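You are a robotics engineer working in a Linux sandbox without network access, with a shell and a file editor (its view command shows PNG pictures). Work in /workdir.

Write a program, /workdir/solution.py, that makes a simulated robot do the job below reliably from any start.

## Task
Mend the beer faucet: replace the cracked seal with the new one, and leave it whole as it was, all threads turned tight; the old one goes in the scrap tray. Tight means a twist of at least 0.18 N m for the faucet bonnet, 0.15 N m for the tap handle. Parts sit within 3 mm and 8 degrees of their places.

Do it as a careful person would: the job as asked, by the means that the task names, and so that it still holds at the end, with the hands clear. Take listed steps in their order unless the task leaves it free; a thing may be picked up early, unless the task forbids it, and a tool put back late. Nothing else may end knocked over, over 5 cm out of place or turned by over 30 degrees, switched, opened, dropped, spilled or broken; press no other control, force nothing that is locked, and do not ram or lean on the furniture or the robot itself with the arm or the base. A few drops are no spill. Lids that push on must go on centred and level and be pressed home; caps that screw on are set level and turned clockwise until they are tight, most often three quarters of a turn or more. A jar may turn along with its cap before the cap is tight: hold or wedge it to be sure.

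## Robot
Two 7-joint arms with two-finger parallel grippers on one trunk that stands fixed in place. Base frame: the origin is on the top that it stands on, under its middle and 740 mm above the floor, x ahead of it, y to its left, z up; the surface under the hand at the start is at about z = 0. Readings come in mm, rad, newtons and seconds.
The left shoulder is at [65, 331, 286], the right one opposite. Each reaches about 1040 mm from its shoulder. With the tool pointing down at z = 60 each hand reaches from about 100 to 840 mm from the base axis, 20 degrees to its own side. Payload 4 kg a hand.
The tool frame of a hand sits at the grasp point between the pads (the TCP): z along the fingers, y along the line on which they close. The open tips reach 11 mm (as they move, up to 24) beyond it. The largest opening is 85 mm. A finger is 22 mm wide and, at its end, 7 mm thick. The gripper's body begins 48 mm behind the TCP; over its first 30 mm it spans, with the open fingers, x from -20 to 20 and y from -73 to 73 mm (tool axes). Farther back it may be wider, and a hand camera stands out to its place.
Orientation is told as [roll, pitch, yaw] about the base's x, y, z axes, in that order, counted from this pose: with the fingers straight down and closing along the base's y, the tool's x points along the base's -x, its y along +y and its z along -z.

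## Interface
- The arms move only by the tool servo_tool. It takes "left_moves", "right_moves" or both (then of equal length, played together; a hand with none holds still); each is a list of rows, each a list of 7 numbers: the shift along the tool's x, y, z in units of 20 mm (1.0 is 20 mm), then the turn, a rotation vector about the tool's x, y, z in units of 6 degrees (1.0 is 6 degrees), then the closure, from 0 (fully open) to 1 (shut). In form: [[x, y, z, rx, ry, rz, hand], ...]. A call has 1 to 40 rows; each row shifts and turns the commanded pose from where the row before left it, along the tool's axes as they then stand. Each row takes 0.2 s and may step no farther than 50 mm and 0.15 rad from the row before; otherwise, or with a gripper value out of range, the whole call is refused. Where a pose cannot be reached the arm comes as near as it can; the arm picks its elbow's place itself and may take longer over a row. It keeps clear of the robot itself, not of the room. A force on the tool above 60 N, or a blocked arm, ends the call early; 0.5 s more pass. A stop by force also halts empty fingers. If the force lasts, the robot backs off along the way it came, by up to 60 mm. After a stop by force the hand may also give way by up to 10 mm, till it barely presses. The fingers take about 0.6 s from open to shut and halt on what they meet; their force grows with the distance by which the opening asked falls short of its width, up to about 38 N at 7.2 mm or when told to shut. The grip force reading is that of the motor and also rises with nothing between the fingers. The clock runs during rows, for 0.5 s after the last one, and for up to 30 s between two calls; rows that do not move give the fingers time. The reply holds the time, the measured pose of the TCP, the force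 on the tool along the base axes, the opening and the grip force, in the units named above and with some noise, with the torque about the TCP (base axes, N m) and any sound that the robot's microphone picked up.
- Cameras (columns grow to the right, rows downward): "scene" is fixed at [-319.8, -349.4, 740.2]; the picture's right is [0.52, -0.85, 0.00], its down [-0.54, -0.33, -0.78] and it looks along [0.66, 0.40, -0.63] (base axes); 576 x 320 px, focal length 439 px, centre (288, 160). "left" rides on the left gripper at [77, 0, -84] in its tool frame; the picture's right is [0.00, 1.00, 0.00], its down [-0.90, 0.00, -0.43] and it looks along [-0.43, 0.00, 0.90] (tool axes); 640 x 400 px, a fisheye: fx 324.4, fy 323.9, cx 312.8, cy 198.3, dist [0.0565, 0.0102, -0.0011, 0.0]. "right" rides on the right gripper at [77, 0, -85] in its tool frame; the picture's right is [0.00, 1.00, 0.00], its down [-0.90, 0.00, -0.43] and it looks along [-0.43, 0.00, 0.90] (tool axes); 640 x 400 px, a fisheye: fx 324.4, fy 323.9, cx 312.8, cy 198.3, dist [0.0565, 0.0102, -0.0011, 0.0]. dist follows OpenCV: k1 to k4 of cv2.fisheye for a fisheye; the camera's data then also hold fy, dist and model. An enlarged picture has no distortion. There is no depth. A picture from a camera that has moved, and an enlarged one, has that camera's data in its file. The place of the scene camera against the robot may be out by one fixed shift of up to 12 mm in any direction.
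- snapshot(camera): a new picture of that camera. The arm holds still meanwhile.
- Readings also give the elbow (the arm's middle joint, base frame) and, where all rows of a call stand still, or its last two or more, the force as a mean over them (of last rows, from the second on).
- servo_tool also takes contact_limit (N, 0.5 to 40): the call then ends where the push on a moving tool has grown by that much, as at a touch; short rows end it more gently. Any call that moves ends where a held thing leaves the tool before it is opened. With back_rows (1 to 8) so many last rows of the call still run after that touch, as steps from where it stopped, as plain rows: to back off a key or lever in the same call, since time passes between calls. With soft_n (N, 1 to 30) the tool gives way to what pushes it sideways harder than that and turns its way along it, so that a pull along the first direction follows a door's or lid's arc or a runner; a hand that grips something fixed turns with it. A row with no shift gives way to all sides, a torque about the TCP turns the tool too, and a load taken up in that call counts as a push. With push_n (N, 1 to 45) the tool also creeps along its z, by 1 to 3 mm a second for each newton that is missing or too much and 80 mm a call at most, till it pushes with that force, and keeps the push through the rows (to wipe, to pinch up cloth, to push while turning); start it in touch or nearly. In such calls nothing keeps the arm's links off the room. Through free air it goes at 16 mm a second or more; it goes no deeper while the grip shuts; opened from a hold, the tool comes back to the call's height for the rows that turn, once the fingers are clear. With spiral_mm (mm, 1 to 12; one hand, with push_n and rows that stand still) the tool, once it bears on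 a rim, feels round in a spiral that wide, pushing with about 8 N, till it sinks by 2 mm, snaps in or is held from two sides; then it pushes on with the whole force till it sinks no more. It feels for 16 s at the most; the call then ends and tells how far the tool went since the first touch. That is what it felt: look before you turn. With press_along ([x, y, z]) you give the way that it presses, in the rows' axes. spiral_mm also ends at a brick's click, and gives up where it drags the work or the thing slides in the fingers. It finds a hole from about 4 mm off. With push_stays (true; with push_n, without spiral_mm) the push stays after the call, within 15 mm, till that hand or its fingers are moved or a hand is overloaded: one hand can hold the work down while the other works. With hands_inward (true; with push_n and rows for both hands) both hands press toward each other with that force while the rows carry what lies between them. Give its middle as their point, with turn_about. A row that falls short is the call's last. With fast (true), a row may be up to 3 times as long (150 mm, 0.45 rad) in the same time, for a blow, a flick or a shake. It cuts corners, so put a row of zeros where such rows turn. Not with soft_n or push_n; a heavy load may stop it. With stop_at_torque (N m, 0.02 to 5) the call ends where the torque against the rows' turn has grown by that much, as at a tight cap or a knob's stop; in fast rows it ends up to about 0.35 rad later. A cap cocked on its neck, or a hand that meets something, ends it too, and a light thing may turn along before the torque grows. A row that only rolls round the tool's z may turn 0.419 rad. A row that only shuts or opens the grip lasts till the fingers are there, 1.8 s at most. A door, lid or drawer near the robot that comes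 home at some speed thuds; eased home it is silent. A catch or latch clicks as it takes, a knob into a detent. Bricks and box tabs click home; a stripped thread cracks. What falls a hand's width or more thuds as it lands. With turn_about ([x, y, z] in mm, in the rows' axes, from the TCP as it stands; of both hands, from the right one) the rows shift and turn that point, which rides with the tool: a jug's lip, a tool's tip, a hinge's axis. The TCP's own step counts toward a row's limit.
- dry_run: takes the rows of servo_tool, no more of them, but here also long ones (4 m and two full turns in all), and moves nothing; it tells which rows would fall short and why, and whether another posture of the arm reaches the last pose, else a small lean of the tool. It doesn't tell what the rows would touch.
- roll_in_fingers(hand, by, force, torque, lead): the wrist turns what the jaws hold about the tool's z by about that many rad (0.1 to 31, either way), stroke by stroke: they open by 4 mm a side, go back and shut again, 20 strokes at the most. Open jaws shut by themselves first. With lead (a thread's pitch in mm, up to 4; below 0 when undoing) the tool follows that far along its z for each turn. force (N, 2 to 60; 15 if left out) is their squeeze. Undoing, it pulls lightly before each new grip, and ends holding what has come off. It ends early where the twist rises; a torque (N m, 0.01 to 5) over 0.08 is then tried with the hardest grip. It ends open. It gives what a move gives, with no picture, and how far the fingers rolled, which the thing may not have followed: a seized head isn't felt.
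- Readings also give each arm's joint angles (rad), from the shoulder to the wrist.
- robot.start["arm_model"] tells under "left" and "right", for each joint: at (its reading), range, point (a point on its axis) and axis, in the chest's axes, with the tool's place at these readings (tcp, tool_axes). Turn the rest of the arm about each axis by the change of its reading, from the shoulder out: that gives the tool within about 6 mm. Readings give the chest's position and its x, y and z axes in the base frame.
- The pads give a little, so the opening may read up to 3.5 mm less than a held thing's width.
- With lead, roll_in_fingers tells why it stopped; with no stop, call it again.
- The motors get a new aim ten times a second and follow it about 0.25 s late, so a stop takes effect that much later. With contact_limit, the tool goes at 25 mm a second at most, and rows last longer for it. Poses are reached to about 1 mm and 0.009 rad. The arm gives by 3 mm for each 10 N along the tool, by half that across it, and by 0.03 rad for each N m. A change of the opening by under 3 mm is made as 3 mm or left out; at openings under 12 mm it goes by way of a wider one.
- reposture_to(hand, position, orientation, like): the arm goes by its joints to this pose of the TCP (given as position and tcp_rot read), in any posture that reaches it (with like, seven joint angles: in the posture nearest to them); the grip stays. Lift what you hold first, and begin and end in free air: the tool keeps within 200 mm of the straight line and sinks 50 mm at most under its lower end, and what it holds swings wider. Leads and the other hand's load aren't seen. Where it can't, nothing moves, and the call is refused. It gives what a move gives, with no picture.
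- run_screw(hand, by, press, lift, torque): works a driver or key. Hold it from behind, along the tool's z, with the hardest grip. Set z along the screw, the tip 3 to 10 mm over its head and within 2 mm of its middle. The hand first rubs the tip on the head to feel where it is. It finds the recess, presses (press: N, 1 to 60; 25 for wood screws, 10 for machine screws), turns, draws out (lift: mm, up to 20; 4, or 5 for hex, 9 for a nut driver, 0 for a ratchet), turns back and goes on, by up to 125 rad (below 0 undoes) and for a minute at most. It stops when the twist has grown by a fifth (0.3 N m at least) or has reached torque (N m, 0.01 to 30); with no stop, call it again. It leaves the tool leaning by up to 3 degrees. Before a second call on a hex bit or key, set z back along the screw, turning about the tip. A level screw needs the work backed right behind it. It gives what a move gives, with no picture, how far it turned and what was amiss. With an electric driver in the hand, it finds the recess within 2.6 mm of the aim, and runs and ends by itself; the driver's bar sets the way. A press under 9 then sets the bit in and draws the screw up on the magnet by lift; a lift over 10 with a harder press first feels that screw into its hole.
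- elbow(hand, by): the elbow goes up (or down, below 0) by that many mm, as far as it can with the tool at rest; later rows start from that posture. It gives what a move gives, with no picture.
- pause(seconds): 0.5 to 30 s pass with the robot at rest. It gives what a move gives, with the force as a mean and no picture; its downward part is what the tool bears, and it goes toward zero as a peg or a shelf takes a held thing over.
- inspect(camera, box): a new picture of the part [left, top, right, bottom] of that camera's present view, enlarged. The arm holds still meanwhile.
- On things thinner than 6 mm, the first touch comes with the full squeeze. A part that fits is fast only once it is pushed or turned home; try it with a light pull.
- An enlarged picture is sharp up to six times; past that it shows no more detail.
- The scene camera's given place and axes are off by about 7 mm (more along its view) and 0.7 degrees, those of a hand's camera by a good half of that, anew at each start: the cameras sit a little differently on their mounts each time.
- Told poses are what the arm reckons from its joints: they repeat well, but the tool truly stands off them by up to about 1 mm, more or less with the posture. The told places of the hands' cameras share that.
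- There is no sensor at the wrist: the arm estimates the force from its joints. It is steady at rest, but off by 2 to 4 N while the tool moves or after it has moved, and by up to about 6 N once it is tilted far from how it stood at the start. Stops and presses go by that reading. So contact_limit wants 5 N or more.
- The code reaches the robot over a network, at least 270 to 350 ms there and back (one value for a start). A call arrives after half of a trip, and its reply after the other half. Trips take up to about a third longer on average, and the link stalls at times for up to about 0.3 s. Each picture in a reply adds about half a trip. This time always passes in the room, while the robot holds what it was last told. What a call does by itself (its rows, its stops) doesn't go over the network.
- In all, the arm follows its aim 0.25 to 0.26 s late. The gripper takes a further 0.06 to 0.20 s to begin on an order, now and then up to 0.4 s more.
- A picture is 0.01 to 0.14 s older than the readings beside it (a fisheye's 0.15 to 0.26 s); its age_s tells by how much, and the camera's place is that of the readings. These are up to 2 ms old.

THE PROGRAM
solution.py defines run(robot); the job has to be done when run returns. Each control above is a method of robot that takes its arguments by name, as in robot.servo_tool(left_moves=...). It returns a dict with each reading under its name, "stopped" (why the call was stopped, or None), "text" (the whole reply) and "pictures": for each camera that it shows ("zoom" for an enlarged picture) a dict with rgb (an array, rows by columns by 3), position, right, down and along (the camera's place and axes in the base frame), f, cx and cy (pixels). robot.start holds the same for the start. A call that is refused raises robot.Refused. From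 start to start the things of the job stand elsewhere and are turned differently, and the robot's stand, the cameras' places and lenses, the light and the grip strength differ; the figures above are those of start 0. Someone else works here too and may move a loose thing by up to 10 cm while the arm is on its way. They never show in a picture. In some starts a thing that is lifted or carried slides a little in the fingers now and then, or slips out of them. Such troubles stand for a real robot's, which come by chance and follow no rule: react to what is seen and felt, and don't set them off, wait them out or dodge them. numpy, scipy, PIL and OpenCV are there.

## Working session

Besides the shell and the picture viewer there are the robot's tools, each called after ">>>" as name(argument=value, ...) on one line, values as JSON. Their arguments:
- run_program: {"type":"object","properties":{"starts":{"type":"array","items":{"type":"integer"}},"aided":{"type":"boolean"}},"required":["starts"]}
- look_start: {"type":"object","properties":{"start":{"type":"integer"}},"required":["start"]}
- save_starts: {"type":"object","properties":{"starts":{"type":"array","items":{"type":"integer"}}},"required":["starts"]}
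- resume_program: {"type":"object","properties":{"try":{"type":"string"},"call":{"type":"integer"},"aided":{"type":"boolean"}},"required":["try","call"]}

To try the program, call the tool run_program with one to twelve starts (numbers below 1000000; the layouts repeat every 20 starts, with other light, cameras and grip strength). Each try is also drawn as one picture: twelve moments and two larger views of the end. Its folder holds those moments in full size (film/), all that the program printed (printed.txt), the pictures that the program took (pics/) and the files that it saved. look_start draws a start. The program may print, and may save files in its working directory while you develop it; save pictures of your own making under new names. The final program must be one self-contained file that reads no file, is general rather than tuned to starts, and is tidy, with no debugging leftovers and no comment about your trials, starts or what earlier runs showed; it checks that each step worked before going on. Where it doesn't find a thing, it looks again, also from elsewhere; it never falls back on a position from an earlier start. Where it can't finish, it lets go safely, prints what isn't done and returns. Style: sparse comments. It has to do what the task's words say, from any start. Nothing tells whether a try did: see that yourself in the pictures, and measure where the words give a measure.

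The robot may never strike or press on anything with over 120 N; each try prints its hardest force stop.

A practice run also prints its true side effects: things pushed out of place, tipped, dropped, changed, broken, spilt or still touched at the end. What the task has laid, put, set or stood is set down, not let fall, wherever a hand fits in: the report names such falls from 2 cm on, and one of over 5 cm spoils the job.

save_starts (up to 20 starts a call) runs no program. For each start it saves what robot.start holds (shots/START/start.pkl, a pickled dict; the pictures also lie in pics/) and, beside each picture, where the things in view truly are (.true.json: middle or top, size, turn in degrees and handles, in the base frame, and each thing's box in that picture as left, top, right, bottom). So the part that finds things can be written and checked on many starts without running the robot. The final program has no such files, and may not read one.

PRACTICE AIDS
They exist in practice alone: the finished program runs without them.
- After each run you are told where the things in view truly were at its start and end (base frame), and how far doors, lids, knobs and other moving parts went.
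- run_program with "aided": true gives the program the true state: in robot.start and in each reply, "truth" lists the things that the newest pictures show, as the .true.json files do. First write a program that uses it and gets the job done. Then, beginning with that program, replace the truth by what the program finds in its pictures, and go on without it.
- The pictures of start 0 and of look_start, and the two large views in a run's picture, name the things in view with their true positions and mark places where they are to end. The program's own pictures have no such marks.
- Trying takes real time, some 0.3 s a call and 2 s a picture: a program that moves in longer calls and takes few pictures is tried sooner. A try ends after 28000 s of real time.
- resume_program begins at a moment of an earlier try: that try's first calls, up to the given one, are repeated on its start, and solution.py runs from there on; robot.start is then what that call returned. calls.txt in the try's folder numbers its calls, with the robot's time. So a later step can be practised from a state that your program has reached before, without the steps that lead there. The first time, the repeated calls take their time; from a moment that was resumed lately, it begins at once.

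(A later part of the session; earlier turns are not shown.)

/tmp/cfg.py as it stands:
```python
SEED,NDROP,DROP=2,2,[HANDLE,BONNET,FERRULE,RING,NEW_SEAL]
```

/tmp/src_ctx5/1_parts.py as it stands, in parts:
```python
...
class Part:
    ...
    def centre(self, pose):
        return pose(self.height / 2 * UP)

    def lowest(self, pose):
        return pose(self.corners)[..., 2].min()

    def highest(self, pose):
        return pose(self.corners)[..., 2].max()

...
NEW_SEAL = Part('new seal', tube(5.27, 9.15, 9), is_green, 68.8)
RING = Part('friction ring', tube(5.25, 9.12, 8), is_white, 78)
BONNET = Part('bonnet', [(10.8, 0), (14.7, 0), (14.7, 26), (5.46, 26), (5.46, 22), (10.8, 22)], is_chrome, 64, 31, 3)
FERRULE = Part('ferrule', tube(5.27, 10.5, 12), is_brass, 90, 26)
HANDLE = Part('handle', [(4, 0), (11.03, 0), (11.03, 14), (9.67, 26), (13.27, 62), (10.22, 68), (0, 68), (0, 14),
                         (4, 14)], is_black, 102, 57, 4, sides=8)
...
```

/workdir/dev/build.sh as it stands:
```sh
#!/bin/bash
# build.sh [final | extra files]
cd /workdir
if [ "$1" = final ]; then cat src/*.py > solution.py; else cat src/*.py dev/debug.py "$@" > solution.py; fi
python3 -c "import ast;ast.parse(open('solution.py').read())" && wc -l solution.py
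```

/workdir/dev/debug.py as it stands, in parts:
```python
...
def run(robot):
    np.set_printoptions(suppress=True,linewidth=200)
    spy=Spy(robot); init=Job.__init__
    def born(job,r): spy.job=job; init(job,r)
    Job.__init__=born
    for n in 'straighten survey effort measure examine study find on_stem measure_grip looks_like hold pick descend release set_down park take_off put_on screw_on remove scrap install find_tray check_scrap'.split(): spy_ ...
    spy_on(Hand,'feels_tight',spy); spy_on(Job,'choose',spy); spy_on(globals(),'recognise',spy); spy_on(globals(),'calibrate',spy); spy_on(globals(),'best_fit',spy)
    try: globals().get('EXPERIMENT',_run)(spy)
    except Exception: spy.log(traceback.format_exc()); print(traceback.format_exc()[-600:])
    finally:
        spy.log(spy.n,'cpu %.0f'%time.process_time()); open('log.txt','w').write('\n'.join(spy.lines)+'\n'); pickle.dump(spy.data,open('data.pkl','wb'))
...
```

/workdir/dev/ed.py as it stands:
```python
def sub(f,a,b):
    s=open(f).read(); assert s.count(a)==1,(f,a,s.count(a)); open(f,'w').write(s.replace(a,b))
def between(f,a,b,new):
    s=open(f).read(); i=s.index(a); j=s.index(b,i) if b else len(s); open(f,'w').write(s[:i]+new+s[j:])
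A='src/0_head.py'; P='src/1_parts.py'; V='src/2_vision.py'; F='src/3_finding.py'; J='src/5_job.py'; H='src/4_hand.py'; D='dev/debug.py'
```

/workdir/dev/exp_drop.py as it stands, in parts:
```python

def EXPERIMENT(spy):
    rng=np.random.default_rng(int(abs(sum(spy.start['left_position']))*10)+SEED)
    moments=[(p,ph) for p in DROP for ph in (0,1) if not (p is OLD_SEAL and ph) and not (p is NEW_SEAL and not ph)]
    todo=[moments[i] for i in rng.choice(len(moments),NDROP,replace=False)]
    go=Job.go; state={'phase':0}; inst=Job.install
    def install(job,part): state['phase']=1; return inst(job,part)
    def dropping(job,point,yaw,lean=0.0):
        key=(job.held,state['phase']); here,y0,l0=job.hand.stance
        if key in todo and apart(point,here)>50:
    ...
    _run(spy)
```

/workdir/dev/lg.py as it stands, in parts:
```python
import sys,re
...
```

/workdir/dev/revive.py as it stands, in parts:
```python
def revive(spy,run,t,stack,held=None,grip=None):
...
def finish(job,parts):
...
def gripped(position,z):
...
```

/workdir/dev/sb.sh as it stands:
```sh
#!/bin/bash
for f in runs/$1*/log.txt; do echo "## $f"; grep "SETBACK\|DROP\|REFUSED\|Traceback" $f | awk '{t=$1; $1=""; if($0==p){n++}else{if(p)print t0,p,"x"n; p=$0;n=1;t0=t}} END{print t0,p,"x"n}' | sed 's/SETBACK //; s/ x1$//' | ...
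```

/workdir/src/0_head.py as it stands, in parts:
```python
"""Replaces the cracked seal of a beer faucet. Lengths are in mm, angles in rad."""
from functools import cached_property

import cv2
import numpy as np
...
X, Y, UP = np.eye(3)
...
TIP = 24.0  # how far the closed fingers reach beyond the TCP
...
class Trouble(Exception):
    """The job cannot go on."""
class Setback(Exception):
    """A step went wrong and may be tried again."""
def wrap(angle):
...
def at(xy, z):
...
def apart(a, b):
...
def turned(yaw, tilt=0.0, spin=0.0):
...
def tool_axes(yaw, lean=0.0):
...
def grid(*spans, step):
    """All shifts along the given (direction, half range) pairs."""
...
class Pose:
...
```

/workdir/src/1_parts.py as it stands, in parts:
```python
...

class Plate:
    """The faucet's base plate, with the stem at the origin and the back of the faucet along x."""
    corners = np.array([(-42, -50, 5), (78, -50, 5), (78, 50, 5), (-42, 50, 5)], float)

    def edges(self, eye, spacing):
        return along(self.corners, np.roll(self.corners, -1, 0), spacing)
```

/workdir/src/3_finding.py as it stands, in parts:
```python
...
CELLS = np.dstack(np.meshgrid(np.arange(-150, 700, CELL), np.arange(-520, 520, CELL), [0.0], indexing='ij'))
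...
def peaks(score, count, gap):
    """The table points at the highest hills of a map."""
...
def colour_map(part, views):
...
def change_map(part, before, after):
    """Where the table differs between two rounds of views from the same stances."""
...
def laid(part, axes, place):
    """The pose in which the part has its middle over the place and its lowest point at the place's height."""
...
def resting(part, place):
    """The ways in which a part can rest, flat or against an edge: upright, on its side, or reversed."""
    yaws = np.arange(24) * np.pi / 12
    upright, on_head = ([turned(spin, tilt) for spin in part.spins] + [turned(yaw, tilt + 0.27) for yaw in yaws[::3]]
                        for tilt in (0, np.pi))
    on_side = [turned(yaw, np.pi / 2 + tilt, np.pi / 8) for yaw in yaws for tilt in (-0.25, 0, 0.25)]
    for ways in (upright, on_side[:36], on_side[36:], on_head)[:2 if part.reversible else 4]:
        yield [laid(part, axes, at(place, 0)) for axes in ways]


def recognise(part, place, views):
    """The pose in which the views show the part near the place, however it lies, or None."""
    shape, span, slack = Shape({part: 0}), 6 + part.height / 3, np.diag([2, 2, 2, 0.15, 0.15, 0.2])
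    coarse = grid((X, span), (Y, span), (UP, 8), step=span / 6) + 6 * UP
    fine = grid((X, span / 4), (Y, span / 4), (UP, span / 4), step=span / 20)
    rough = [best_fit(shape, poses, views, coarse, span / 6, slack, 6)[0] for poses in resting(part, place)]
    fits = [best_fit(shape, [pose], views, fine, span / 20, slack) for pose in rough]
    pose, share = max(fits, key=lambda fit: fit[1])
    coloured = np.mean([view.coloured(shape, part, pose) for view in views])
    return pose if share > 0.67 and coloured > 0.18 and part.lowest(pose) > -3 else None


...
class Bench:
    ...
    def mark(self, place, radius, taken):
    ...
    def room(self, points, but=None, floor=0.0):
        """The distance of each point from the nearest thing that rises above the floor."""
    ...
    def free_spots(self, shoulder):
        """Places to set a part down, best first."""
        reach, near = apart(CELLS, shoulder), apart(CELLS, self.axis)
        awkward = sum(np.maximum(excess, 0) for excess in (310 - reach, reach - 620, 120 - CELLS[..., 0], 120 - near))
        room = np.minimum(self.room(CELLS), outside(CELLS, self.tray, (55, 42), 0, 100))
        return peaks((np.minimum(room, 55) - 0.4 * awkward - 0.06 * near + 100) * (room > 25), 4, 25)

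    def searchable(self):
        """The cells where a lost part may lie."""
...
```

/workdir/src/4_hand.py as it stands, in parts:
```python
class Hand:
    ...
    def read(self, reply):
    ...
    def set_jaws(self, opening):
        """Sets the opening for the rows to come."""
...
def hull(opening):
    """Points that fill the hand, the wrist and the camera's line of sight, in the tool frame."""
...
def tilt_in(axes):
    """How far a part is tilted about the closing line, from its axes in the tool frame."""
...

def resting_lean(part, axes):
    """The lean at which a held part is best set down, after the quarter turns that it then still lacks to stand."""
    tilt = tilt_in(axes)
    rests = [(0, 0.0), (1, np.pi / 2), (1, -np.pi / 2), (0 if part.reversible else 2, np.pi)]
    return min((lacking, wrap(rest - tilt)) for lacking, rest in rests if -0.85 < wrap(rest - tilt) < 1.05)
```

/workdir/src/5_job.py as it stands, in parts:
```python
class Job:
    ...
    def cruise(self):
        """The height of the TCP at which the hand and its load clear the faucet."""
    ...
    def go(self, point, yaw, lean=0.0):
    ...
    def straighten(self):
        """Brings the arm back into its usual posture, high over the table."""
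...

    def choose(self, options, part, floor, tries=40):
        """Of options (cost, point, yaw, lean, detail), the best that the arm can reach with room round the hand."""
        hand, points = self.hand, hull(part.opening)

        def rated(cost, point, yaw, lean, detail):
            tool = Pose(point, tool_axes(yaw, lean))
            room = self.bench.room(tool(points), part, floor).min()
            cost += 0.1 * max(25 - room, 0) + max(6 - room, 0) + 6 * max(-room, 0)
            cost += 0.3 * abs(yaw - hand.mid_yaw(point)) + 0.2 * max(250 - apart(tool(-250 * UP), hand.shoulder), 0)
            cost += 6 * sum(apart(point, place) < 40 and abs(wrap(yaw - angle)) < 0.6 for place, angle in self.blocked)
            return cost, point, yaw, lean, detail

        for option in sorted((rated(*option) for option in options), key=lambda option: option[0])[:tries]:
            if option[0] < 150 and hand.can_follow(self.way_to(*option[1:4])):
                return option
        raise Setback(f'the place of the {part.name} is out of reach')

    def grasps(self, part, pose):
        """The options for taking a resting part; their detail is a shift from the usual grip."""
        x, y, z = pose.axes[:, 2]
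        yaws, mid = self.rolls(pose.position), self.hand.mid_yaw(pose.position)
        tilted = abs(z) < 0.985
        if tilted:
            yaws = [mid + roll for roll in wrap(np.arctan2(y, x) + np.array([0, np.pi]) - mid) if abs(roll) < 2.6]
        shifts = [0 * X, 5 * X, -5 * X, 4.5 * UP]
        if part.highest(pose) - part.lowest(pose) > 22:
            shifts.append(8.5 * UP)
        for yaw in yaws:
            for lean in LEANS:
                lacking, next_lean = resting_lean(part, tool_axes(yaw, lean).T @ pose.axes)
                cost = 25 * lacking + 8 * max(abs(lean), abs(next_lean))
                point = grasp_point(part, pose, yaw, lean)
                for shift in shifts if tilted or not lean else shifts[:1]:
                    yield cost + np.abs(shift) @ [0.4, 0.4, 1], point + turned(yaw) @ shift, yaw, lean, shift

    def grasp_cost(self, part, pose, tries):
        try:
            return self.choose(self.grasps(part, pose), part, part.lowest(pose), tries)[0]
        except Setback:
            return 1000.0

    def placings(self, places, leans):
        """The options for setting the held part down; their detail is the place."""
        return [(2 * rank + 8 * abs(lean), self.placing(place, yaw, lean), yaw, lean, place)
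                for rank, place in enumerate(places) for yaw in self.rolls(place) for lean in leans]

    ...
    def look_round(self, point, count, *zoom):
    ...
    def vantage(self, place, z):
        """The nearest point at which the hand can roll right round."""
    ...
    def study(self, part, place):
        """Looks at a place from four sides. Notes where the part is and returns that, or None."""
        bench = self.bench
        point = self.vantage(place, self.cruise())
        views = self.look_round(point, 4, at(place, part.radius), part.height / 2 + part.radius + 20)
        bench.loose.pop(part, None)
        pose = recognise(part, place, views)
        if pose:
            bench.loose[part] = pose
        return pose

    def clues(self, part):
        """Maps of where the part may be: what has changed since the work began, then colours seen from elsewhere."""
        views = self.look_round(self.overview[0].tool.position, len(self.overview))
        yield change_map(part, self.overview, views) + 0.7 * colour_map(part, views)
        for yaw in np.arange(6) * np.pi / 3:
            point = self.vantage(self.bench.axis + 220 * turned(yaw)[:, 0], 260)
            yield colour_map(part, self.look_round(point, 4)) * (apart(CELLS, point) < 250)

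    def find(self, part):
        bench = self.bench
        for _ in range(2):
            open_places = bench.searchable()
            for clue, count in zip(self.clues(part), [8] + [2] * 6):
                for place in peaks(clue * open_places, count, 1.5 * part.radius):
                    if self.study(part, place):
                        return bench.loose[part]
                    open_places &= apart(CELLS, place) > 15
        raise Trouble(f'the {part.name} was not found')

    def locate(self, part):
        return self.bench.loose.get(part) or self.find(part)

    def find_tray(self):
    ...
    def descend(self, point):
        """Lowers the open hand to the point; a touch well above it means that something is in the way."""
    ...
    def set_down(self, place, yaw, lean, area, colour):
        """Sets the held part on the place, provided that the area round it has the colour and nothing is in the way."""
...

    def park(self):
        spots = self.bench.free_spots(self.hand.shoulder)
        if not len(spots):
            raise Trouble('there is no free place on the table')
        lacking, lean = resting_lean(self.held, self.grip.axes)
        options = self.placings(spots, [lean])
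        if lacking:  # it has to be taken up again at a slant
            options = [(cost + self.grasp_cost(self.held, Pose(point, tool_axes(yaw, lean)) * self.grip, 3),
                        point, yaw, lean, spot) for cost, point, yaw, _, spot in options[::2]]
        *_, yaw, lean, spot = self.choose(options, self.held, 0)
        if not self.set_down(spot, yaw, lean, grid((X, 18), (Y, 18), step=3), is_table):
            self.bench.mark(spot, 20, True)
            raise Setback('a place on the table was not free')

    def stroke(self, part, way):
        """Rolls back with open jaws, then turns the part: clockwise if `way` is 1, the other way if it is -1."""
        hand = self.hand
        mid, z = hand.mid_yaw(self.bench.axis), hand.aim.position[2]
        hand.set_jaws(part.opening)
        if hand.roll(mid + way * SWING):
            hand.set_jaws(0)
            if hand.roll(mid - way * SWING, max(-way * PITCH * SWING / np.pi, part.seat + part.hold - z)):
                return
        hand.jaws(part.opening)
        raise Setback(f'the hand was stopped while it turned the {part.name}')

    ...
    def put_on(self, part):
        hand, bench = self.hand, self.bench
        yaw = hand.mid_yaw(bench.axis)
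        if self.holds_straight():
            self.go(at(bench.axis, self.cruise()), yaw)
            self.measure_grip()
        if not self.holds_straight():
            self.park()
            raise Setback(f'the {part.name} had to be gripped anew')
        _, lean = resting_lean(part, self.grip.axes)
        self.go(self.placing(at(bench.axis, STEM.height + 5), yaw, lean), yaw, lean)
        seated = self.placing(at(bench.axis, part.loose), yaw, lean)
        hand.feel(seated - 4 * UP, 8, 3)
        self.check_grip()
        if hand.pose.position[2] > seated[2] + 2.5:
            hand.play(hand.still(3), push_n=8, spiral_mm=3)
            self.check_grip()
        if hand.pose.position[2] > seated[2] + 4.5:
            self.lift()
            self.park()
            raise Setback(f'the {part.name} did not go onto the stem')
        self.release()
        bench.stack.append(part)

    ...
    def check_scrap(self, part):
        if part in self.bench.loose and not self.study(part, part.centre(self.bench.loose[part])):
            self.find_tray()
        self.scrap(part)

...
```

```bash
cd /workdir; grep " T " runs/028_start49/log.txt | sed -E 's/\s+/ /g; s/^ ?[0-9.]+ T //' > /tmp/t.txt; grep -n stance /tmp/t.txt; awk 'NR>1 && NR<=41' /tmp/t.txt | awk '$6>-6 || $7>-6 && $7!="OK"' | grep -v "room -[1-9][0-9]" | cut -c1-110; echo home; awk 'NR>42' /tmp/t.txt | grep OK | cut -c1-100; grep -v " T \| dry " runs/028_start49/log.txt | tail -3 | cut -c1-200
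```

```text
1:here stance ([213.7 138.8 27.8], 0.18, -0.52) lean 1.044169055361146 spots [[279.0, -67.0], [315.0, 143.0], [354.0, -25.0], [180.0, 182.0]]
40:home stance ([320.4 -0.2 419.9], -2.24, 0.00) lean 1.044169055361146 spots [[279.0, -67.0], [315.0, 143.0], [354.0, -25.0], [180.0, 182.0]]
[279. -67.] roll -0.8 room 2 row 4, 5, 6 (row 4: joint 4 at its end (1 is at the shou 
[279. -67.] roll -0.3 room -5 row 4, 5, 6 (row 4: joint 4 at its end (1 is at the shou 
[279. -67.] roll 0.3 room -5 row 4, 5 (row 4: joint 4 at its end (1 is at the shoulde 
[279. -67.] roll 0.8 room -1 row 4, 5 (row 4: joint 1, 7 at its end (1 is at the shou 
[279. -67.] roll 1.3 room -5 row 4 (row 4: joint 1, 3, 7 at its end (1 is at the shou 
[354. -25.] roll -2.4 room -7 row 6 (row 6: the arm would meet the robot's body; short 
[354. -25.] roll -0.3 room 13 row 5, 6 (row 5: joint 4 at its end (1 is at the shoulde 
[354. -25.] roll 0.3 room -5 row 4, 5 (row 4: joint 4 at its end (1 is at the shoulde 
[354. -25.] roll 0.8 room -5 row 5 (row 5: joint 6, 7 at its end (1 is at the shoulde 
[180. 182.] roll -1.6 room 5 row 4, 5, 6 (row 4: the arm would meet the robot's body; 
[180. 182.] roll -1.1 room 2 row 5, 6 (row 5: the arm would meet the robot's body; sh 
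[180. 182.] roll 0.0 room -0 OK regrip 27 27
home stance ([320.4 -0.2 419.9], -2.24, 0.00) lean 1.044169055361146 spots [[279.0, -67.0], [315.0, 143.0], [3
home
[279. -67.] roll -0.8 room 2 OK regrip 26 26
[279. -67.] roll 0.8 room -1 OK regrip 26 26
[279. -67.] roll 1.9 room -46 OK regrip 26 26
[279. -67.] roll 2.4 room -88 OK regrip 8 8
[315. 143.] roll -0.5 room -18 OK regrip 26 26
[315. 143.] roll 0.0 room -18 OK regrip 1000 28
[315. 143.] roll 0.5 room -18 OK regrip 1000 28
[315. 143.] roll 1.1 room -22 OK regrip 26 26
[315. 143.] roll 1.6 room -103 OK regrip 26 26
[354. -25.] roll -2.4 room -7 OK regrip 7 7
[354. -25.] roll 1.3 room -34 OK regrip 23 23
[354. -25.] roll 1.9 room -102 OK regrip 26 26
[354. -25.] roll 2.4 room -162 OK regrip 26 26
[180. 182.] roll 0.0 room -0 OK regrip 27 27
[180. 182.] roll 0.5 room -15 OK regrip 26 26
[180. 182.] roll 1.1 room -12 OK regrip 26 26
[180. 182.] roll 1.6 room -11 OK regrip 1000 1000
 472.7 REFUSED reposture_to it found no way there; nothing moved
 478.0 straighten bonnet ->  P([321.4  -0.9 419.7] z[-0.  0. -1.]) #-1
 478.0 {'dry_run': 124, 'servo_tool': 2, 'reposture_to': 1} cpu 24
```

```bash
cd /workdir; python3 - <<'E'
exec(open('dev/ed.py').read())
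sub(A,"from functools import cached_property\n","from functools import cached_property\nfrom itertools import islice\n")
sub(F,'''        return peaks((np.minimum(room, 55) - 0.4 * awkward - 0.06 * near + 100) * (room > 25), 4, 25)
''','''        score = (np.minimum(room, 55) - 0.4 * awkward - 0.06 * near + 100) * (room > 25)
        while score.max() > 0:
            spot = CELLS.reshape(-1, 3)[score.argmax()]
            score[apart(CELLS, spot) < 45] = 0
            yield spot
''')
between(H,"def resting_lean(",None,'''def resting_leans(part, axes):
    """The leans at which a held part can be set down, best first, each after the quarter turns it then lacks to stand."""
    tilt = tilt_in(axes)
    rests = [(0, 0.0), (1, np.pi / 2), (1, -np.pi / 2), (0 if part.reversible else 2, np.pi)]
    return sorted((lacking, wrap(rest - tilt)) for lacking, rest in rests if -0.85 < wrap(rest - tilt) < 1.05)


''')
sub(H,'"""The leans at which a held part can be set down, best first, each after the quarter turns it then lacks to stand."""','"""The ways to set a held part down, best first: the quarter turns it then lacks to stand, and the tool\'s lean."""')
sub(J,'''    def choose(self, options, part, floor, tries=40):
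        """Of options (cost, point, yaw, lean, detail), the best that the arm can reach with room round the hand."""
''','''    def feasible(self, options, part, floor, tries):
        """The options (cost, point, yaw, lean, detail) that the arm reaches with room round the hand, best first."""
''')
sub(J,"cost += 6 * sum(apart","cost += 12 * sum(apart")
sub(J,'''                return option
        raise Setback(f'the place of the {part.name} is out of reach')
''','''                yield option

    def choose(self, options, part, floor):
        for option in self.feasible(options, part, floor, 60):
            return option
        raise Setback(f'the place of the {part.name} is out of reach')
''')
sub(J,"lacking, next_lean = resting_lean(part, tool_axes(yaw, lean).T @ pose.axes)","lacking, next_lean = resting_leans(part, tool_axes(yaw, lean).T @ pose.axes)[0]")
between(J,"    def grasp_cost(","    def placings(",'''    def grasp_cost(self, part, pose, tries):
        return next(self.feasible(self.grasps(part, pose), part, part.lowest(pose), tries), [1000.0])[0]

''')
sub(J,"return [(2 * rank + 8 * abs(lean), self.placing","return [(rank + 8 * abs(lean), self.placing")
between(J,"    def park(self):","    def stroke(",'''    def parking(self):
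        """The best option for setting the held part on the table, with an eye to taking it up again."""
        def with_regrip(option):
            cost, point, yaw, lean, _ = option
            return cost + self.grasp_cost(self.held, Pose(point, tool_axes(yaw, lean)) * self.grip, 8)

        for lacking, lean in resting_leans(self.held, self.grip.axes):
            spots = islice(self.bench.free_spots(self.hand.shoulder), 20 if abs(lean) > 0.2 else 5)
            options = list(islice(self.feasible(self.placings(spots, [lean]), self.held, 0, 100), 12 if lacking else 1))
            if options:
                return min(options, key=with_regrip) if lacking else options[0]
        self.straighten()
        raise Setback(f'there is no free place within reach for the {self.held.name}')

    def park(self):
        *_, yaw, lean, spot = self.parking()
        if not self.set_down(spot, yaw, lean, grid((X, 18), (Y, 18), step=3), is_table):
            self.bench.mark(spot, 20, True)
            raise Setback('a place on the table was not free')

''')
sub(J,"lacking, lean = resting_lean(self.held, self.grip.axes)\n        return not","lacking, lean = resting_leans(self.held, self.grip.axes)[0]\n        return not")
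sub(J,"_, lean = resting_lean(part, self.grip.axes)","_, lean = resting_leans(part, self.grip.axes)[0]")
sub(D,"'straighten survey","'parking straighten survey")
E
grep -n "resting_lean\b\|\.choose(" src/*.py; awk 'length>120{print FILENAME": "FNR": "length}' src/*.py
cat > /tmp/e49.py <<'E'
def EXPERIMENT(spy):
    job=revive(spy,'026_start49',429.3,[NEW_SEAL,RING],BONNET,gripped([-6.1,0,4.9],[0.5,0,0.86]))
    finish(job,[BONNET,FERRULE,HANDLE])
E
dev/build.sh dev/revive.py /tmp/e49.py
```

```text
src/5_job.py:302:        _, point, yaw, lean, shift = self.choose(self.grasps(part, pose), part, part.lowest(pose))
src/5_job.py:480:        *_, yaw, lean, place = self.choose(self.placings([bench.tray(4 * UP)], LEANS), part, 4)
1486 solution.py
```

>>> resume_program(try="026_start49", call=209, aided=true)

```text
start 49: the program ran to its end; ended at 766 s after 198 calls; force stops 0; side effects: none; picture: runs/029_start49/film.png
truly, at the start (base frame, mm): new seal middle [253.0, -86.0, 5.0], turned 114.0 degrees; brass ferrule middle [223.0, 40.0, 96.0], turned -90.0 degrees; faucet bonnet middle [223.0, 40.0, 77.0], turned -90.0 degrees; tap handle middle [223.0, 40.0, 136.0], turned -90.0 degrees; scrap top [123.0, 86.0, 4.0], turned -112.0 degrees; faucet leaflet middle [521.0, 23.0, 133.0], turned -91.0 degrees; peg block middle [270.0, -150.0, 12.0], turned -90.0 degrees; long brown tile middle [328.0, 355.0, 6.0], turned -90.0 degrees; short white tile middle [195.0, 325.0, 6.0], turned 0.0 degrees; short black tile middle [270.0, 370.0, 6.0], turned -90.0 degrees; scrap tray middle [123.0, 86.0, 11.0], turned -112.0 degrees
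truly, at the end (base frame, mm): brass ferrule middle [222.0, 41.0, 96.0], turned 43.0 degrees; faucet bonnet middle [223.0, 40.0, 77.0], turned -33.0 degrees; tap handle middle [223.0, 40.0, 136.0], turned -102.0 degrees; cracked seal middle [124.0, 87.0, 9.0], turned -1.0 degrees; scrap top [123.0, 86.0, 4.0], turned -112.0 degrees; mosaic sample middle [449.0, 640.0, 77.0], turned -90.0 degrees; square black tile middle [305.0, 455.0, 6.0], turned -90.0 degrees
finished
```

```bash
cd /workdir; echo "SEED,NDROP,DROP=5,2,[HANDLE,BONNET,FERRULE,RING,NEW_SEAL]" > /tmp/cfg.py; dev/build.sh dev/exp_drop.py /tmp/cfg.py; cat dev/drops.py | head -20
```

```text
1472 solution.py
import sys,re,glob
# drops.py run [maxlines]: log lines after each drop up to the next finished step
N=int(sys.argv[2]) if len(sys.argv)>2 else 14
for f in sorted(glob.glob(f'runs/{sys.argv[1]}*/log.txt')):
    print('#####',f[5:-8]); on=False; n=0; fits=[]
    for l in open(f):
        l=l.rstrip(); w=l.split()
        if len(w)<2: continue
        if '=== DROP' in l: on,n=True,0
        if w[1]=='best_fit': fits.append(re.search(r'-> \(([\d.]+)',l).group(1)); continue
        if on and w[1] in ('===','study','SETBACK','examine','hold','!','measure_grip') and 'left the' not in l:
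            n+=1
            l=re.sub(r'\s+',' ',l); l=re.sub(r'-> P\(\[.*?\] ','',l).replace('.0,',',').replace('.0]',']').replace('[ ','[').replace(' ]',']')
            if n<=N: print(l[:150],' '.join(fits[-4:]))
        if w[1] in ('remove','install','scrap'): on=False
        if w[1]!='recognise': fits=[]
```

>>> run_program(starts=[50,52,53,54,55,57], aided=true)

```text
start 50: the program ran to its end; ended at 875 s after 445 calls; force stops 1, the hardest at 60 N; side effects: none; picture: runs/030_start50/film.png
truly, at the start (base frame, mm): new seal middle [328.0, 16.0, 5.0], turned -10.0 degrees; brass ferrule middle [223.0, 40.0, 96.0], turned -90.0 degrees; faucet bonnet middle [223.0, 40.0, 77.0], turned -90.0 degrees; tap handle middle [223.0, 40.0, 136.0], turned -90.0 degrees; scrap top [283.0, 171.0, 4.0], turned -108.0 degrees; faucet leaflet middle [530.0, 103.0, 133.0], turned -92.0 degrees; peg block middle [270.0, -150.0, 12.0], turned -90.0 degrees; scrap tray middle [283.0, 171.0, 11.0], turned -108.0 degrees; long brown tile middle [328.0, 355.0, 6.0], turned -90.0 degrees; short white tile middle [195.0, 325.0, 6.0], turned 0.0 degrees; short black tile middle [270.0, 370.0, 6.0], turned -90.0 degrees
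truly, at the end (base frame, mm): new seal middle [224.0, 40.0, 73.0], turned -91.0 degrees; brass ferrule middle [241.0, 6.0, 11.0], turned 124.0 degrees; faucet bonnet middle [223.0, 40.0, 77.0], turned -114.0 degrees; tap handle middle [133.0, 119.0, 34.0], turned -57.0 degrees; cracked seal middle [284.0, 169.0, 9.0], turned -167.0 degrees; scrap top [283.0, 171.0, 4.0], turned -108.0 degrees; mosaic sample middle [449.0, 640.0, 77.0], turned -90.0 degrees; square black tile middle [305.0, 455.0, 6.0], turned -90.0 degrees
Stopped: too many tries failed. Not done: fit the ferrule; fit the handle; check that the cracked seal is stil

start 52: the program ran to its end; ended at 1380 s after 812 calls; force stops 0; side effects: none; picture: runs/030_start52/film.png
truly, at the start (base frame, mm): new seal middle [177.0, 66.0, 5.0], turned -51.0 degrees; brass ferrule middle [173.0, -10.0, 96.0], turned -90.0 degrees; faucet bonnet middle [173.0, -10.0, 77.0], turned -90.0 degrees; tap handle middle [173.0, -10.0, 136.0], turned -90.0 degrees; scrap top [218.0, 163.0, 4.0], turned -84.0 degrees; faucet leaflet middle [468.0, 102.0, 133.0], turned -81.0 degrees; peg block middle [220.0, -200.0, 12.0], turned -90.0 degrees; scrap tray middle [218.0, 163.0, 11.0], turned -84.0 degrees; long brown tile middle [278.0, 305.0, 6.0], turned -90.0 degrees; short black tile middle [220.0, 320.0, 6.0], turned -90.0 degrees; short white tile middle [145.0, 275.0, 6.0], turned 0.0 degrees
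truly, at the end (base frame, mm): new seal middle [173.0, -10.0, 73.0], turned 8.0 degrees; brass ferrule middle [218.0, -9.0, 76.0], turned 128.0 degrees; faucet bonnet middle [173.0, -10.0, 77.0], turned -79.0 degrees; tap handle middle [119.0, 98.0, 34.0], turned -57.0 degrees; cracked seal middle [217.0, 161.0, 9.0], turned -146.0 degrees; scrap top [218.0, 163.0, 4.0], turned -84.0 degrees; mosaic sample middle [399.0, 590.0, 77.0], turned -90.0 degrees
Stopped: the ferrule was not found. Not done: fit the ferrule; fit the handle; check that the cracked seal is

start 53: the program ran to its end; ended at 684 s after 299 calls; force stops 0; side effects: none; picture: runs/030_start53/film.png
truly, at the start (base frame, mm): new seal middle [209.0, -57.0, 5.0], turned 42.0 degrees; faucet bonnet middle [340.0, 77.0, 77.0], turned 180.0 degrees; tap handle middle [340.0, 77.0, 136.0], turned -180.0 degrees; scrap top [464.0, -17.0, 4.0], turned -178.0 degrees; faucet leaflet middle [380.0, -199.0, 133.0], turned 179.0 degrees
truly, at the end (base frame, mm): new seal middle [340.0, 78.0, 73.0], turned -40.0 degrees; brass ferrule middle [341.0, 77.0, 96.0], turned 45.0 degrees; faucet bonnet middle [340.0, 77.0, 77.0], turned 165.0 degrees; tap handle middle [340.0, 77.0, 136.0], turned -159.0 degrees; cracked seal middle [464.0, -13.0, 9.0], turned -154.0 degrees; scrap top [464.0, -17.0, 4.0], turned -178.0 degrees; wiring chart middle [370.0, -506.0, 133.0], turned 0.0 degrees
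The faucet is mended.

start 54: the program ran to its end; ended at 821 s after 377 calls; force stops 0; side effects: none; picture: runs/030_start54/film.png
truly, at the start (base frame, mm): new seal middle [77.0, -41.0, 5.0], turned 69.0 degrees; brass ferrule middle [223.0, 40.0, 96.0], turned -90.0 degrees; faucet bonnet middle [223.0, 40.0, 77.0], turned -90.0 degrees; tap handle middle [223.0, 40.0, 136.0], turned -90.0 degrees; scrap top [121.0, 144.0, 4.0], turned -51.0 degrees; faucet leaflet middle [516.0, -52.0, 133.0], turned -93.0 degrees; peg block middle [270.0, -150.0, 12.0], turned -90.0 degrees; long brown tile middle [328.0, 355.0, 6.0], turned -90.0 degrees
truly, at the end (base frame, mm): new seal middle [224.0, 40.0, 73.0], turned 123.0 degrees; brass ferrule middle [223.0, 40.0, 96.0], turned 134.0 degrees; faucet bonnet middle [223.0, 40.0, 77.0], turned -101.0 degrees; tap handle middle [223.0, 40.0, 136.0], turned 14.0 degrees; cracked seal middle [123.0, 144.0, 9.0], turned -120.0 degrees; scrap top [121.0, 144.0, 4.0], turned -51.0 degrees; mosaic sample middle [449.0, 640.0, 77.0], turned -90.0 degrees; square black tile middle [305.0, 455.0, 6.0], turned -90.0 degrees
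The faucet is mended.

start 55: the program ran to its end; ended at 830 s after 411 calls; force stops 0; side effects: none; picture: runs/030_start55/film.png
truly, at the start (base frame, mm): new seal middle [335.0, 227.0, 5.0], turned -66.0 degrees; brass ferrule middle [340.0, 77.0, 96.0], turned 180.0 degrees; faucet bonnet middle [340.0, 77.0, 77.0], turned 180.0 degrees; tap handle middle [340.0, 77.0, 136.0], turned -180.0 degrees; scrap top [470.0, -14.0, 4.0], turned -165.0 degrees; faucet leaflet middle [369.0, -230.0, 133.0], turned 168.0 degrees
truly, at the end (base frame, mm): new seal middle [340.0, 77.0, 73.0], turned -59.0 degrees; brass ferrule middle [340.0, 77.0, 96.0], turned 50.0 degrees; faucet bonnet middle [340.0, 77.0, 77.0], turned 82.0 degrees; tap handle middle [340.0, 77.0, 136.0], turned 155.0 degrees; cracked seal middle [469.0, -10.0, 9.0], turned -139.0 degrees; scrap top [470.0, -14.0, 4.0], turned -165.0 degrees; wiring chart middle [370.0, -506.0, 133.0], turned 0.0 degrees
The faucet is mended.

start 57: the program ran to its end; ended at 820 s after 357 calls; force stops 0; side effects: none; picture: runs/030_start57/film.png
truly, at the start (base frame, mm): new seal middle [147.0, -78.0, 5.0], turned 73.0 degrees; brass ferrule middle [173.0, -10.0, 96.0], turned -90.0 degrees; faucet bonnet middle [173.0, -10.0, 77.0], turned -90.0 degrees; tap handle middle [173.0, -10.0, 136.0], turned -90.0 degrees; scrap top [131.0, 117.0, 4.0], turned -96.0 degrees; faucet leaflet middle [482.0, -30.0, 133.0], turned -88.0 degrees; long brown tile middle [278.0, 305.0, 6.0], turned -90.0 degrees; short black tile middle [220.0, 320.0, 6.0], turned -90.0 degrees; scrap tray middle [131.0, 117.0, 11.0], turned -96.0 degrees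; short white tile middle [145.0, 275.0, 6.0], turned 0.0 degrees; peg block middle [220.0, -200.0, 12.0], turned -90.0 degrees
truly, at the end (base frame, mm): friction ring middle [172.0, -10.0, 82.0], turned -59.0 degrees; brass ferrule middle [173.0, -10.0, 96.0], turned 137.0 degrees; faucet bonnet middle [173.0, -10.0, 77.0], turned -129.0 degrees; tap handle middle [173.0, -10.0, 136.0], turned -97.0 degrees; cracked seal middle [131.0, 115.0, 9.0], turned -33.0 degrees; scrap top [131.0, 117.0, 4.0], turned -96.0 degrees; mosaic sample middle [399.0, 590.0, 77.0], turned -90.0 degrees
The faucet is mended.
```

```bash
cd /workdir; dev/sb.sh 030 7; T=$(grep "=== DROP ferrule" runs/030_start50/log.txt | tail -1 | awk '{print $1}'); python3 dev/lg.py 030_start50 $T 2000 22 | cut -c1-165
```

```text
## runs/030_start50/log.txt
340.0  === DROP new seal [297. 24. 157.]
341.4  put_on the new seal left the fingers
547.8  === DROP ferrule [242. 2. 158.]
549.3  put_on the ferrule left the fingers
606.5  pick the arm did not get where it was going
651.7  pick the ferrule is not as it was last seen
698.2  descend something is in the way of the fingers x4
## runs/030_start52/log.txt
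337.7  === DROP new seal [176. 44. 155.]
339.1  put_on the new seal left the fingers
547.5  === DROP ferrule [223. -9. 159.]
548.9  put_on the ferrule left the fingers
1373.0  find the ferrule was not found
## runs/030_start53/log.txt
182.0  === DROP handle [366. 181. 189.]
183.4  set_down the handle left the fingers
244.5  === DROP ferrule [341. 78. 159.]
246.0  set_down the ferrule left the fingers
## runs/030_start54/log.txt
282.2  === DROP friction ring [290. 105. 157.]
283.6  set_down the friction ring left the fingers
383.0  put_on the new seal had to be gripped anew
589.6  === DROP handle [233. 70. 188.]
591.0  put_on the handle left the fingers
605.1  on_stem the handle is not on the stem
681.0  put_on the handle had to be gripped anew
## runs/030_start55/log.txt
250.2  === DROP bonnet [317. 64. 164.]
251.6  set_down the bonnet left the fingers
268.4  on_stem the bonnet is not on the stem
389.6  === DROP new seal [339. 117. 156.]
391.0  put_on the new seal left the fingers
481.5  put_on the new seal had to be gripped anew
## runs/030_start57/log.txt
179.8  === DROP handle [179. -19. 188.]
187.0  set_down the handle has turned in the fingers x2
407.1  pick the bonnet is not as it was last seen
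469.4  === DROP bonnet [282. 26. 164.]
470.8  put_on the bonnet left the fingers
 547.8 === DROP ferrule [242. 2. 158.]   
 549.3 SETBACK put_on the ferrule left the fingers   
 582.8 study ferrule z[0.01 -0. 1.]) c[240.4 6.6 11.2] at [243. 8. 0.] true [241, 6, 11] t0 #81  0.82 0.33 0.82 0.34 
 582.8 choose ferrule -> (33.63, [239.5 3. 33.1], -1.80, 0.26, [0. 0. 0.]) #81   
 606.5 straighten -> P([320.5 0.4 419.8] z[-0. 0. -1.]) #81   
 606.5 SETBACK pick the arm did not get where it was going   
 637.4 study ferrule z[0.02 0. 1.]) c[240.3 7. 11.9] at [243. 8. 0.] true [241, 6, 11] t0 #91  0.67 0.39 0.76 0.40 
 637.4 choose ferrule -> (47.40, [239.1 2.2 31.7], -1.80, 0, [5. 0. 0.]) #91   
 648.1 examine ferrule z[0. 0.01 1.]) c[240.3 7.1 11.7] true [241, 6, 11] t0 #92  0.72 
 651.7 descend -> tcp [239.7 0.8 50.] #92   
 651.7 examine ferrule -> true [241, 6, 11] t0 #93  0.51 
 651.7 SETBACK pick the ferrule is not as it was last seen   
 685.5 study ferrule z[0.01 0.01 1.]) c[240.8 7.1 11.] at [243. 8. 0.] true [241, 6, 11] t0 #103  0.79 0.41 0.84 0.43 
 685.5 choose ferrule -> (57.56, [240.9 3.4 32.9], -1.54, 0.26, [0. 0. 0.]) #103   
 695.0 examine ferrule z[-0. 0.01 1.]) c[240.8 6.9 10.9] true [241, 6, 11] t0 #104  0.94 
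 698.2 SETBACK descend something is in the way of the fingers   
 698.2 choose ferrule -> (59.04, [241.9 3.5 32.9], -4.41, -0.26, [0. 0. 0.]) #104   
 707.4 examine ferrule z[0.01 -0. 1.]) c[240.6 7.8 10.9] true [241, 6, 11] t0 #105  0.94 
 710.6 SETBACK descend something is in the way of the fingers   
 710.6 choose ferrule -> (71.26, [240.7 4.2 32.9], -1.54, 0.26, [0. 0. 0.]) #105   
 718.5 examine ferrule z[0. 0. 1.]) c[240.6 7. 10.9] true [241, 6, 11] t0 #106  0.89 
 721.7 SETBACK descend something is in the way of the fingers   
```

```bash
cd /workdir; python3 - <<'E'
exec(open('dev/ed.py').read())
sub(J,"shifts = [0 * X, 5 * X, -5 * X, 4.5 * UP]","shifts = [0 * X, 5 * X, -5 * X, 8.5 * X, -8.5 * X, 4.5 * UP]")
sub(J,'''                for shift in shifts if tilted or not lean else shifts[:1]:
                    yield cost + np.abs(shift) @ [0.4, 0.4, 1], point + turned(yaw) @ shift, yaw, lean, shift
''','''                for shift in shifts if tilted or abs(lean) < 0.3 else shifts[:1]:
                    yield cost + 0.1 * shift[0] ** 2 + shift[2], point + turned(yaw) @ shift, yaw, lean, shift
''')
sub(J,'''        _, point, yaw, lean, shift = self.choose(self.grasps(part, pose), part, part.lowest(pose))
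        clear = max(part.highest(pose) + TIP - point[2], 8)
        hand.set_jaws(part.opening)
        self.go(point + (clear + 45) * UP, yaw, lean)
''','''        _, point, yaw, lean, shift = self.choose(self.grasps(part, pose), part, part.lowest(pose))
        clear = max(part.highest(pose) + TIP - point[2], 8)
        above = Pose(point + (clear + 45) * UP, tool_axes(yaw, lean))
        hand.set_jaws(part.opening)
        if bench.room(above(hull(part.opening))).min() > 6:
            self.go(above.position, yaw, lean)
        else:
            self.go(at(point, max(self.cruise(), above.position[2])), yaw, lean)
            self.descend(above.position)
''')
sub(J,'''        point = self.vantage(place, self.cruise())
        views = self.look_round(point, 4, at(place, part.radius), part.height / 2 + part.radius + 20)
        bench.loose.pop(part, None)
        pose = recognise(part, place, views)
''','''        point = self.vantage(place, max(self.cruise(), place[2] + part.radius + 100))
        views = self.look_round(point, 4, place + part.radius * UP, part.height / 2 + part.radius + 20)
        bench.loose.pop(part, None)
        pose = recognise(part, place, views) or recognise(part, place + 16 * UP, views)
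''')
between(J,"    def clues(self, part):","    def locate(",'''    def clues(self, part):
        """Places where the part may be: what has changed, the top of the faucet, then colours seen from elsewhere."""
        bench, cells = self.bench, self.bench.searchable()
        views = self.look_round(self.overview[0].tool.position, len(self.overview))
        changes = change_map(part, self.overview, views) + 0.7 * colour_map(part, views)
        yield from peaks(changes * cells, 8, 1.5 * part.radius)
        yield from bench.faucet(LEDGES)
        for yaw in np.arange(6) * np.pi / 3:
            point = self.vantage(bench.axis + 220 * turned(yaw)[:, 0], 260)
            colours = colour_map(part, self.look_round(point, 4))
            yield from peaks(colours * cells * (apart(CELLS, point) < 250), 2, 1.5 * part.radius)

    def find(self, part):
        for _ in range(2):
            tried = []
            for place in self.clues(part):
                if all(np.linalg.norm(place - other) > 12 for other in tried) and self.study(part, place):
                    return self.bench.loose[part]
                tried.append(place)
        raise Trouble(f'the {part.name} was not found')

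''')
sub(J,"not self.study(part, part.centre(self.bench.loose[part]))","not self.study(part, at(self.bench.loose[part].position, 0))")
sub(F,"yield [laid(part, axes, at(place, 0)) for axes in ways]","yield [laid(part, axes, place) for axes in ways]")
sub(F,"part.lowest(pose) > -3 else None","part.lowest(pose) > place[2] - 5 else None")
sub(J,"            self.study(part, place)\n","            self.study(part, at(place, 0))\n")
sub(P,"class Plate:",'''LEDGES = np.array([(46, 0, 62), (30, 0, 62), (66, 0, 58), (-27, 0, 56)], float)  # on the faucet's body


class Plate:''')
E
grep -n "self.study(" src/*.py; awk 'length>120{print FILENAME": "FNR": "length}' src/*.py; for s in 50 52; do T=$(grep "=== DROP ferrule" runs/030_start$s/log.txt | tail -1 | awk '{print $1}'); awk -v t=$T '$2>=t-0.1 && $2<=t+3' runs/030_start$s/calls.txt | paste -sd' '; done
```

```text
src/5_job.py:211:                if all(np.linalg.norm(place - other) > 12 for other in tried) and self.study(part, place):
src/5_job.py:352:            self.study(part, at(place, 0))
src/5_job.py:513:        if part in self.bench.loose and not self.study(part, at(self.bench.loose[part].position, 0)):
259 547.8 s servo_tool 260 549.3 s servo_tool
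260 547.5 s servo_tool 261 548.9 s servo_tool
```

```bash
cd /workdir; sed -i 's/part.lowest(pose) > place\[2\] - 5/part.lowest(pose) > place[2] - 3/' src/3_finding.py; cat > /tmp/e.py <<'E'
def EXPERIMENT(spy):
    run,t=('030_start50',549.4) if abs(spy.start['time_s']-549.3)<0.15 else ('030_start52',549)
    job=revive(spy,run,t,[NEW_SEAL,RING,BONNET]); job.bench.loose.pop(FERRULE,None)
    finish(job,[FERRULE])
E
dev/build.sh dev/revive.py /tmp/e.py
```

```text
1497 solution.py
```

>>> resume_program(try="030_start50", call=260, aided=true)

```text
start 50: the program ran to its end; ended at 658 s after 61 calls; force stops 0; side effects: none; picture: runs/031_start50/film.png
truly, at the start (base frame, mm): new seal middle [328.0, 16.0, 5.0], turned -10.0 degrees; brass ferrule middle [223.0, 40.0, 96.0], turned -90.0 degrees; faucet bonnet middle [223.0, 40.0, 77.0], turned -90.0 degrees; tap handle middle [223.0, 40.0, 136.0], turned -90.0 degrees; scrap top [283.0, 171.0, 4.0], turned -108.0 degrees; faucet leaflet middle [530.0, 103.0, 133.0], turned -92.0 degrees; peg block middle [270.0, -150.0, 12.0], turned -90.0 degrees; scrap tray middle [283.0, 171.0, 11.0], turned -108.0 degrees; long brown tile middle [328.0, 355.0, 6.0], turned -90.0 degrees; short white tile middle [195.0, 325.0, 6.0], turned 0.0 degrees; short black tile middle [270.0, 370.0, 6.0], turned -90.0 degrees
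truly, at the end (base frame, mm): new seal middle [224.0, 40.0, 73.0], turned -91.0 degrees; brass ferrule middle [224.0, 39.0, 96.0], turned 133.0 degrees; faucet bonnet middle [223.0, 40.0, 77.0], turned -114.0 degrees; tap handle middle [133.0, 119.0, 34.0], turned -57.0 degrees; cracked seal middle [284.0, 169.0, 9.0], turned -167.0 degrees; scrap top [283.0, 171.0, 4.0], turned -108.0 degrees; mosaic sample middle [449.0, 640.0, 77.0], turned -90.0 degrees; square black tile middle [305.0, 455.0, 6.0], turned -90.0 degrees
finished
```

>>> resume_program(try="030_start52", call=261, aided=true)

```text
start 52: the program ran to its end; ended at 758 s after 119 calls; force stops 0; side effects: none; picture: runs/032_start52/film.png
truly, at the start (base frame, mm): new seal middle [177.0, 66.0, 5.0], turned -51.0 degrees; brass ferrule middle [173.0, -10.0, 96.0], turned -90.0 degrees; faucet bonnet middle [173.0, -10.0, 77.0], turned -90.0 degrees; tap handle middle [173.0, -10.0, 136.0], turned -90.0 degrees; scrap top [218.0, 163.0, 4.0], turned -84.0 degrees; faucet leaflet middle [468.0, 102.0, 133.0], turned -81.0 degrees; peg block middle [220.0, -200.0, 12.0], turned -90.0 degrees; scrap tray middle [218.0, 163.0, 11.0], turned -84.0 degrees; long brown tile middle [278.0, 305.0, 6.0], turned -90.0 degrees; short black tile middle [220.0, 320.0, 6.0], turned -90.0 degrees; short white tile middle [145.0, 275.0, 6.0], turned 0.0 degrees
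truly, at the end (base frame, mm): new seal middle [173.0, -10.0, 73.0], turned 8.0 degrees; brass ferrule middle [172.0, -9.0, 96.0], turned -166.0 degrees; faucet bonnet middle [173.0, -10.0, 77.0], turned -79.0 degrees; tap handle middle [119.0, 98.0, 34.0], turned -57.0 degrees; cracked seal middle [217.0, 161.0, 9.0], turned -146.0 degrees; scrap top [218.0, 163.0, 4.0], turned -84.0 degrees; mosaic sample middle [399.0, 590.0, 77.0], turned -90.0 degrees
finished
```

```bash
cd /workdir; cp -r src /tmp/src_ctx5b; echo "SEED,NDROP,DROP=6,2,[HANDLE,BONNET,FERRULE,RING,NEW_SEAL]" > /tmp/cfg.py; dev/build.sh dev/exp_drop.py /tmp/cfg.py
```

```text
1482 solution.py
```

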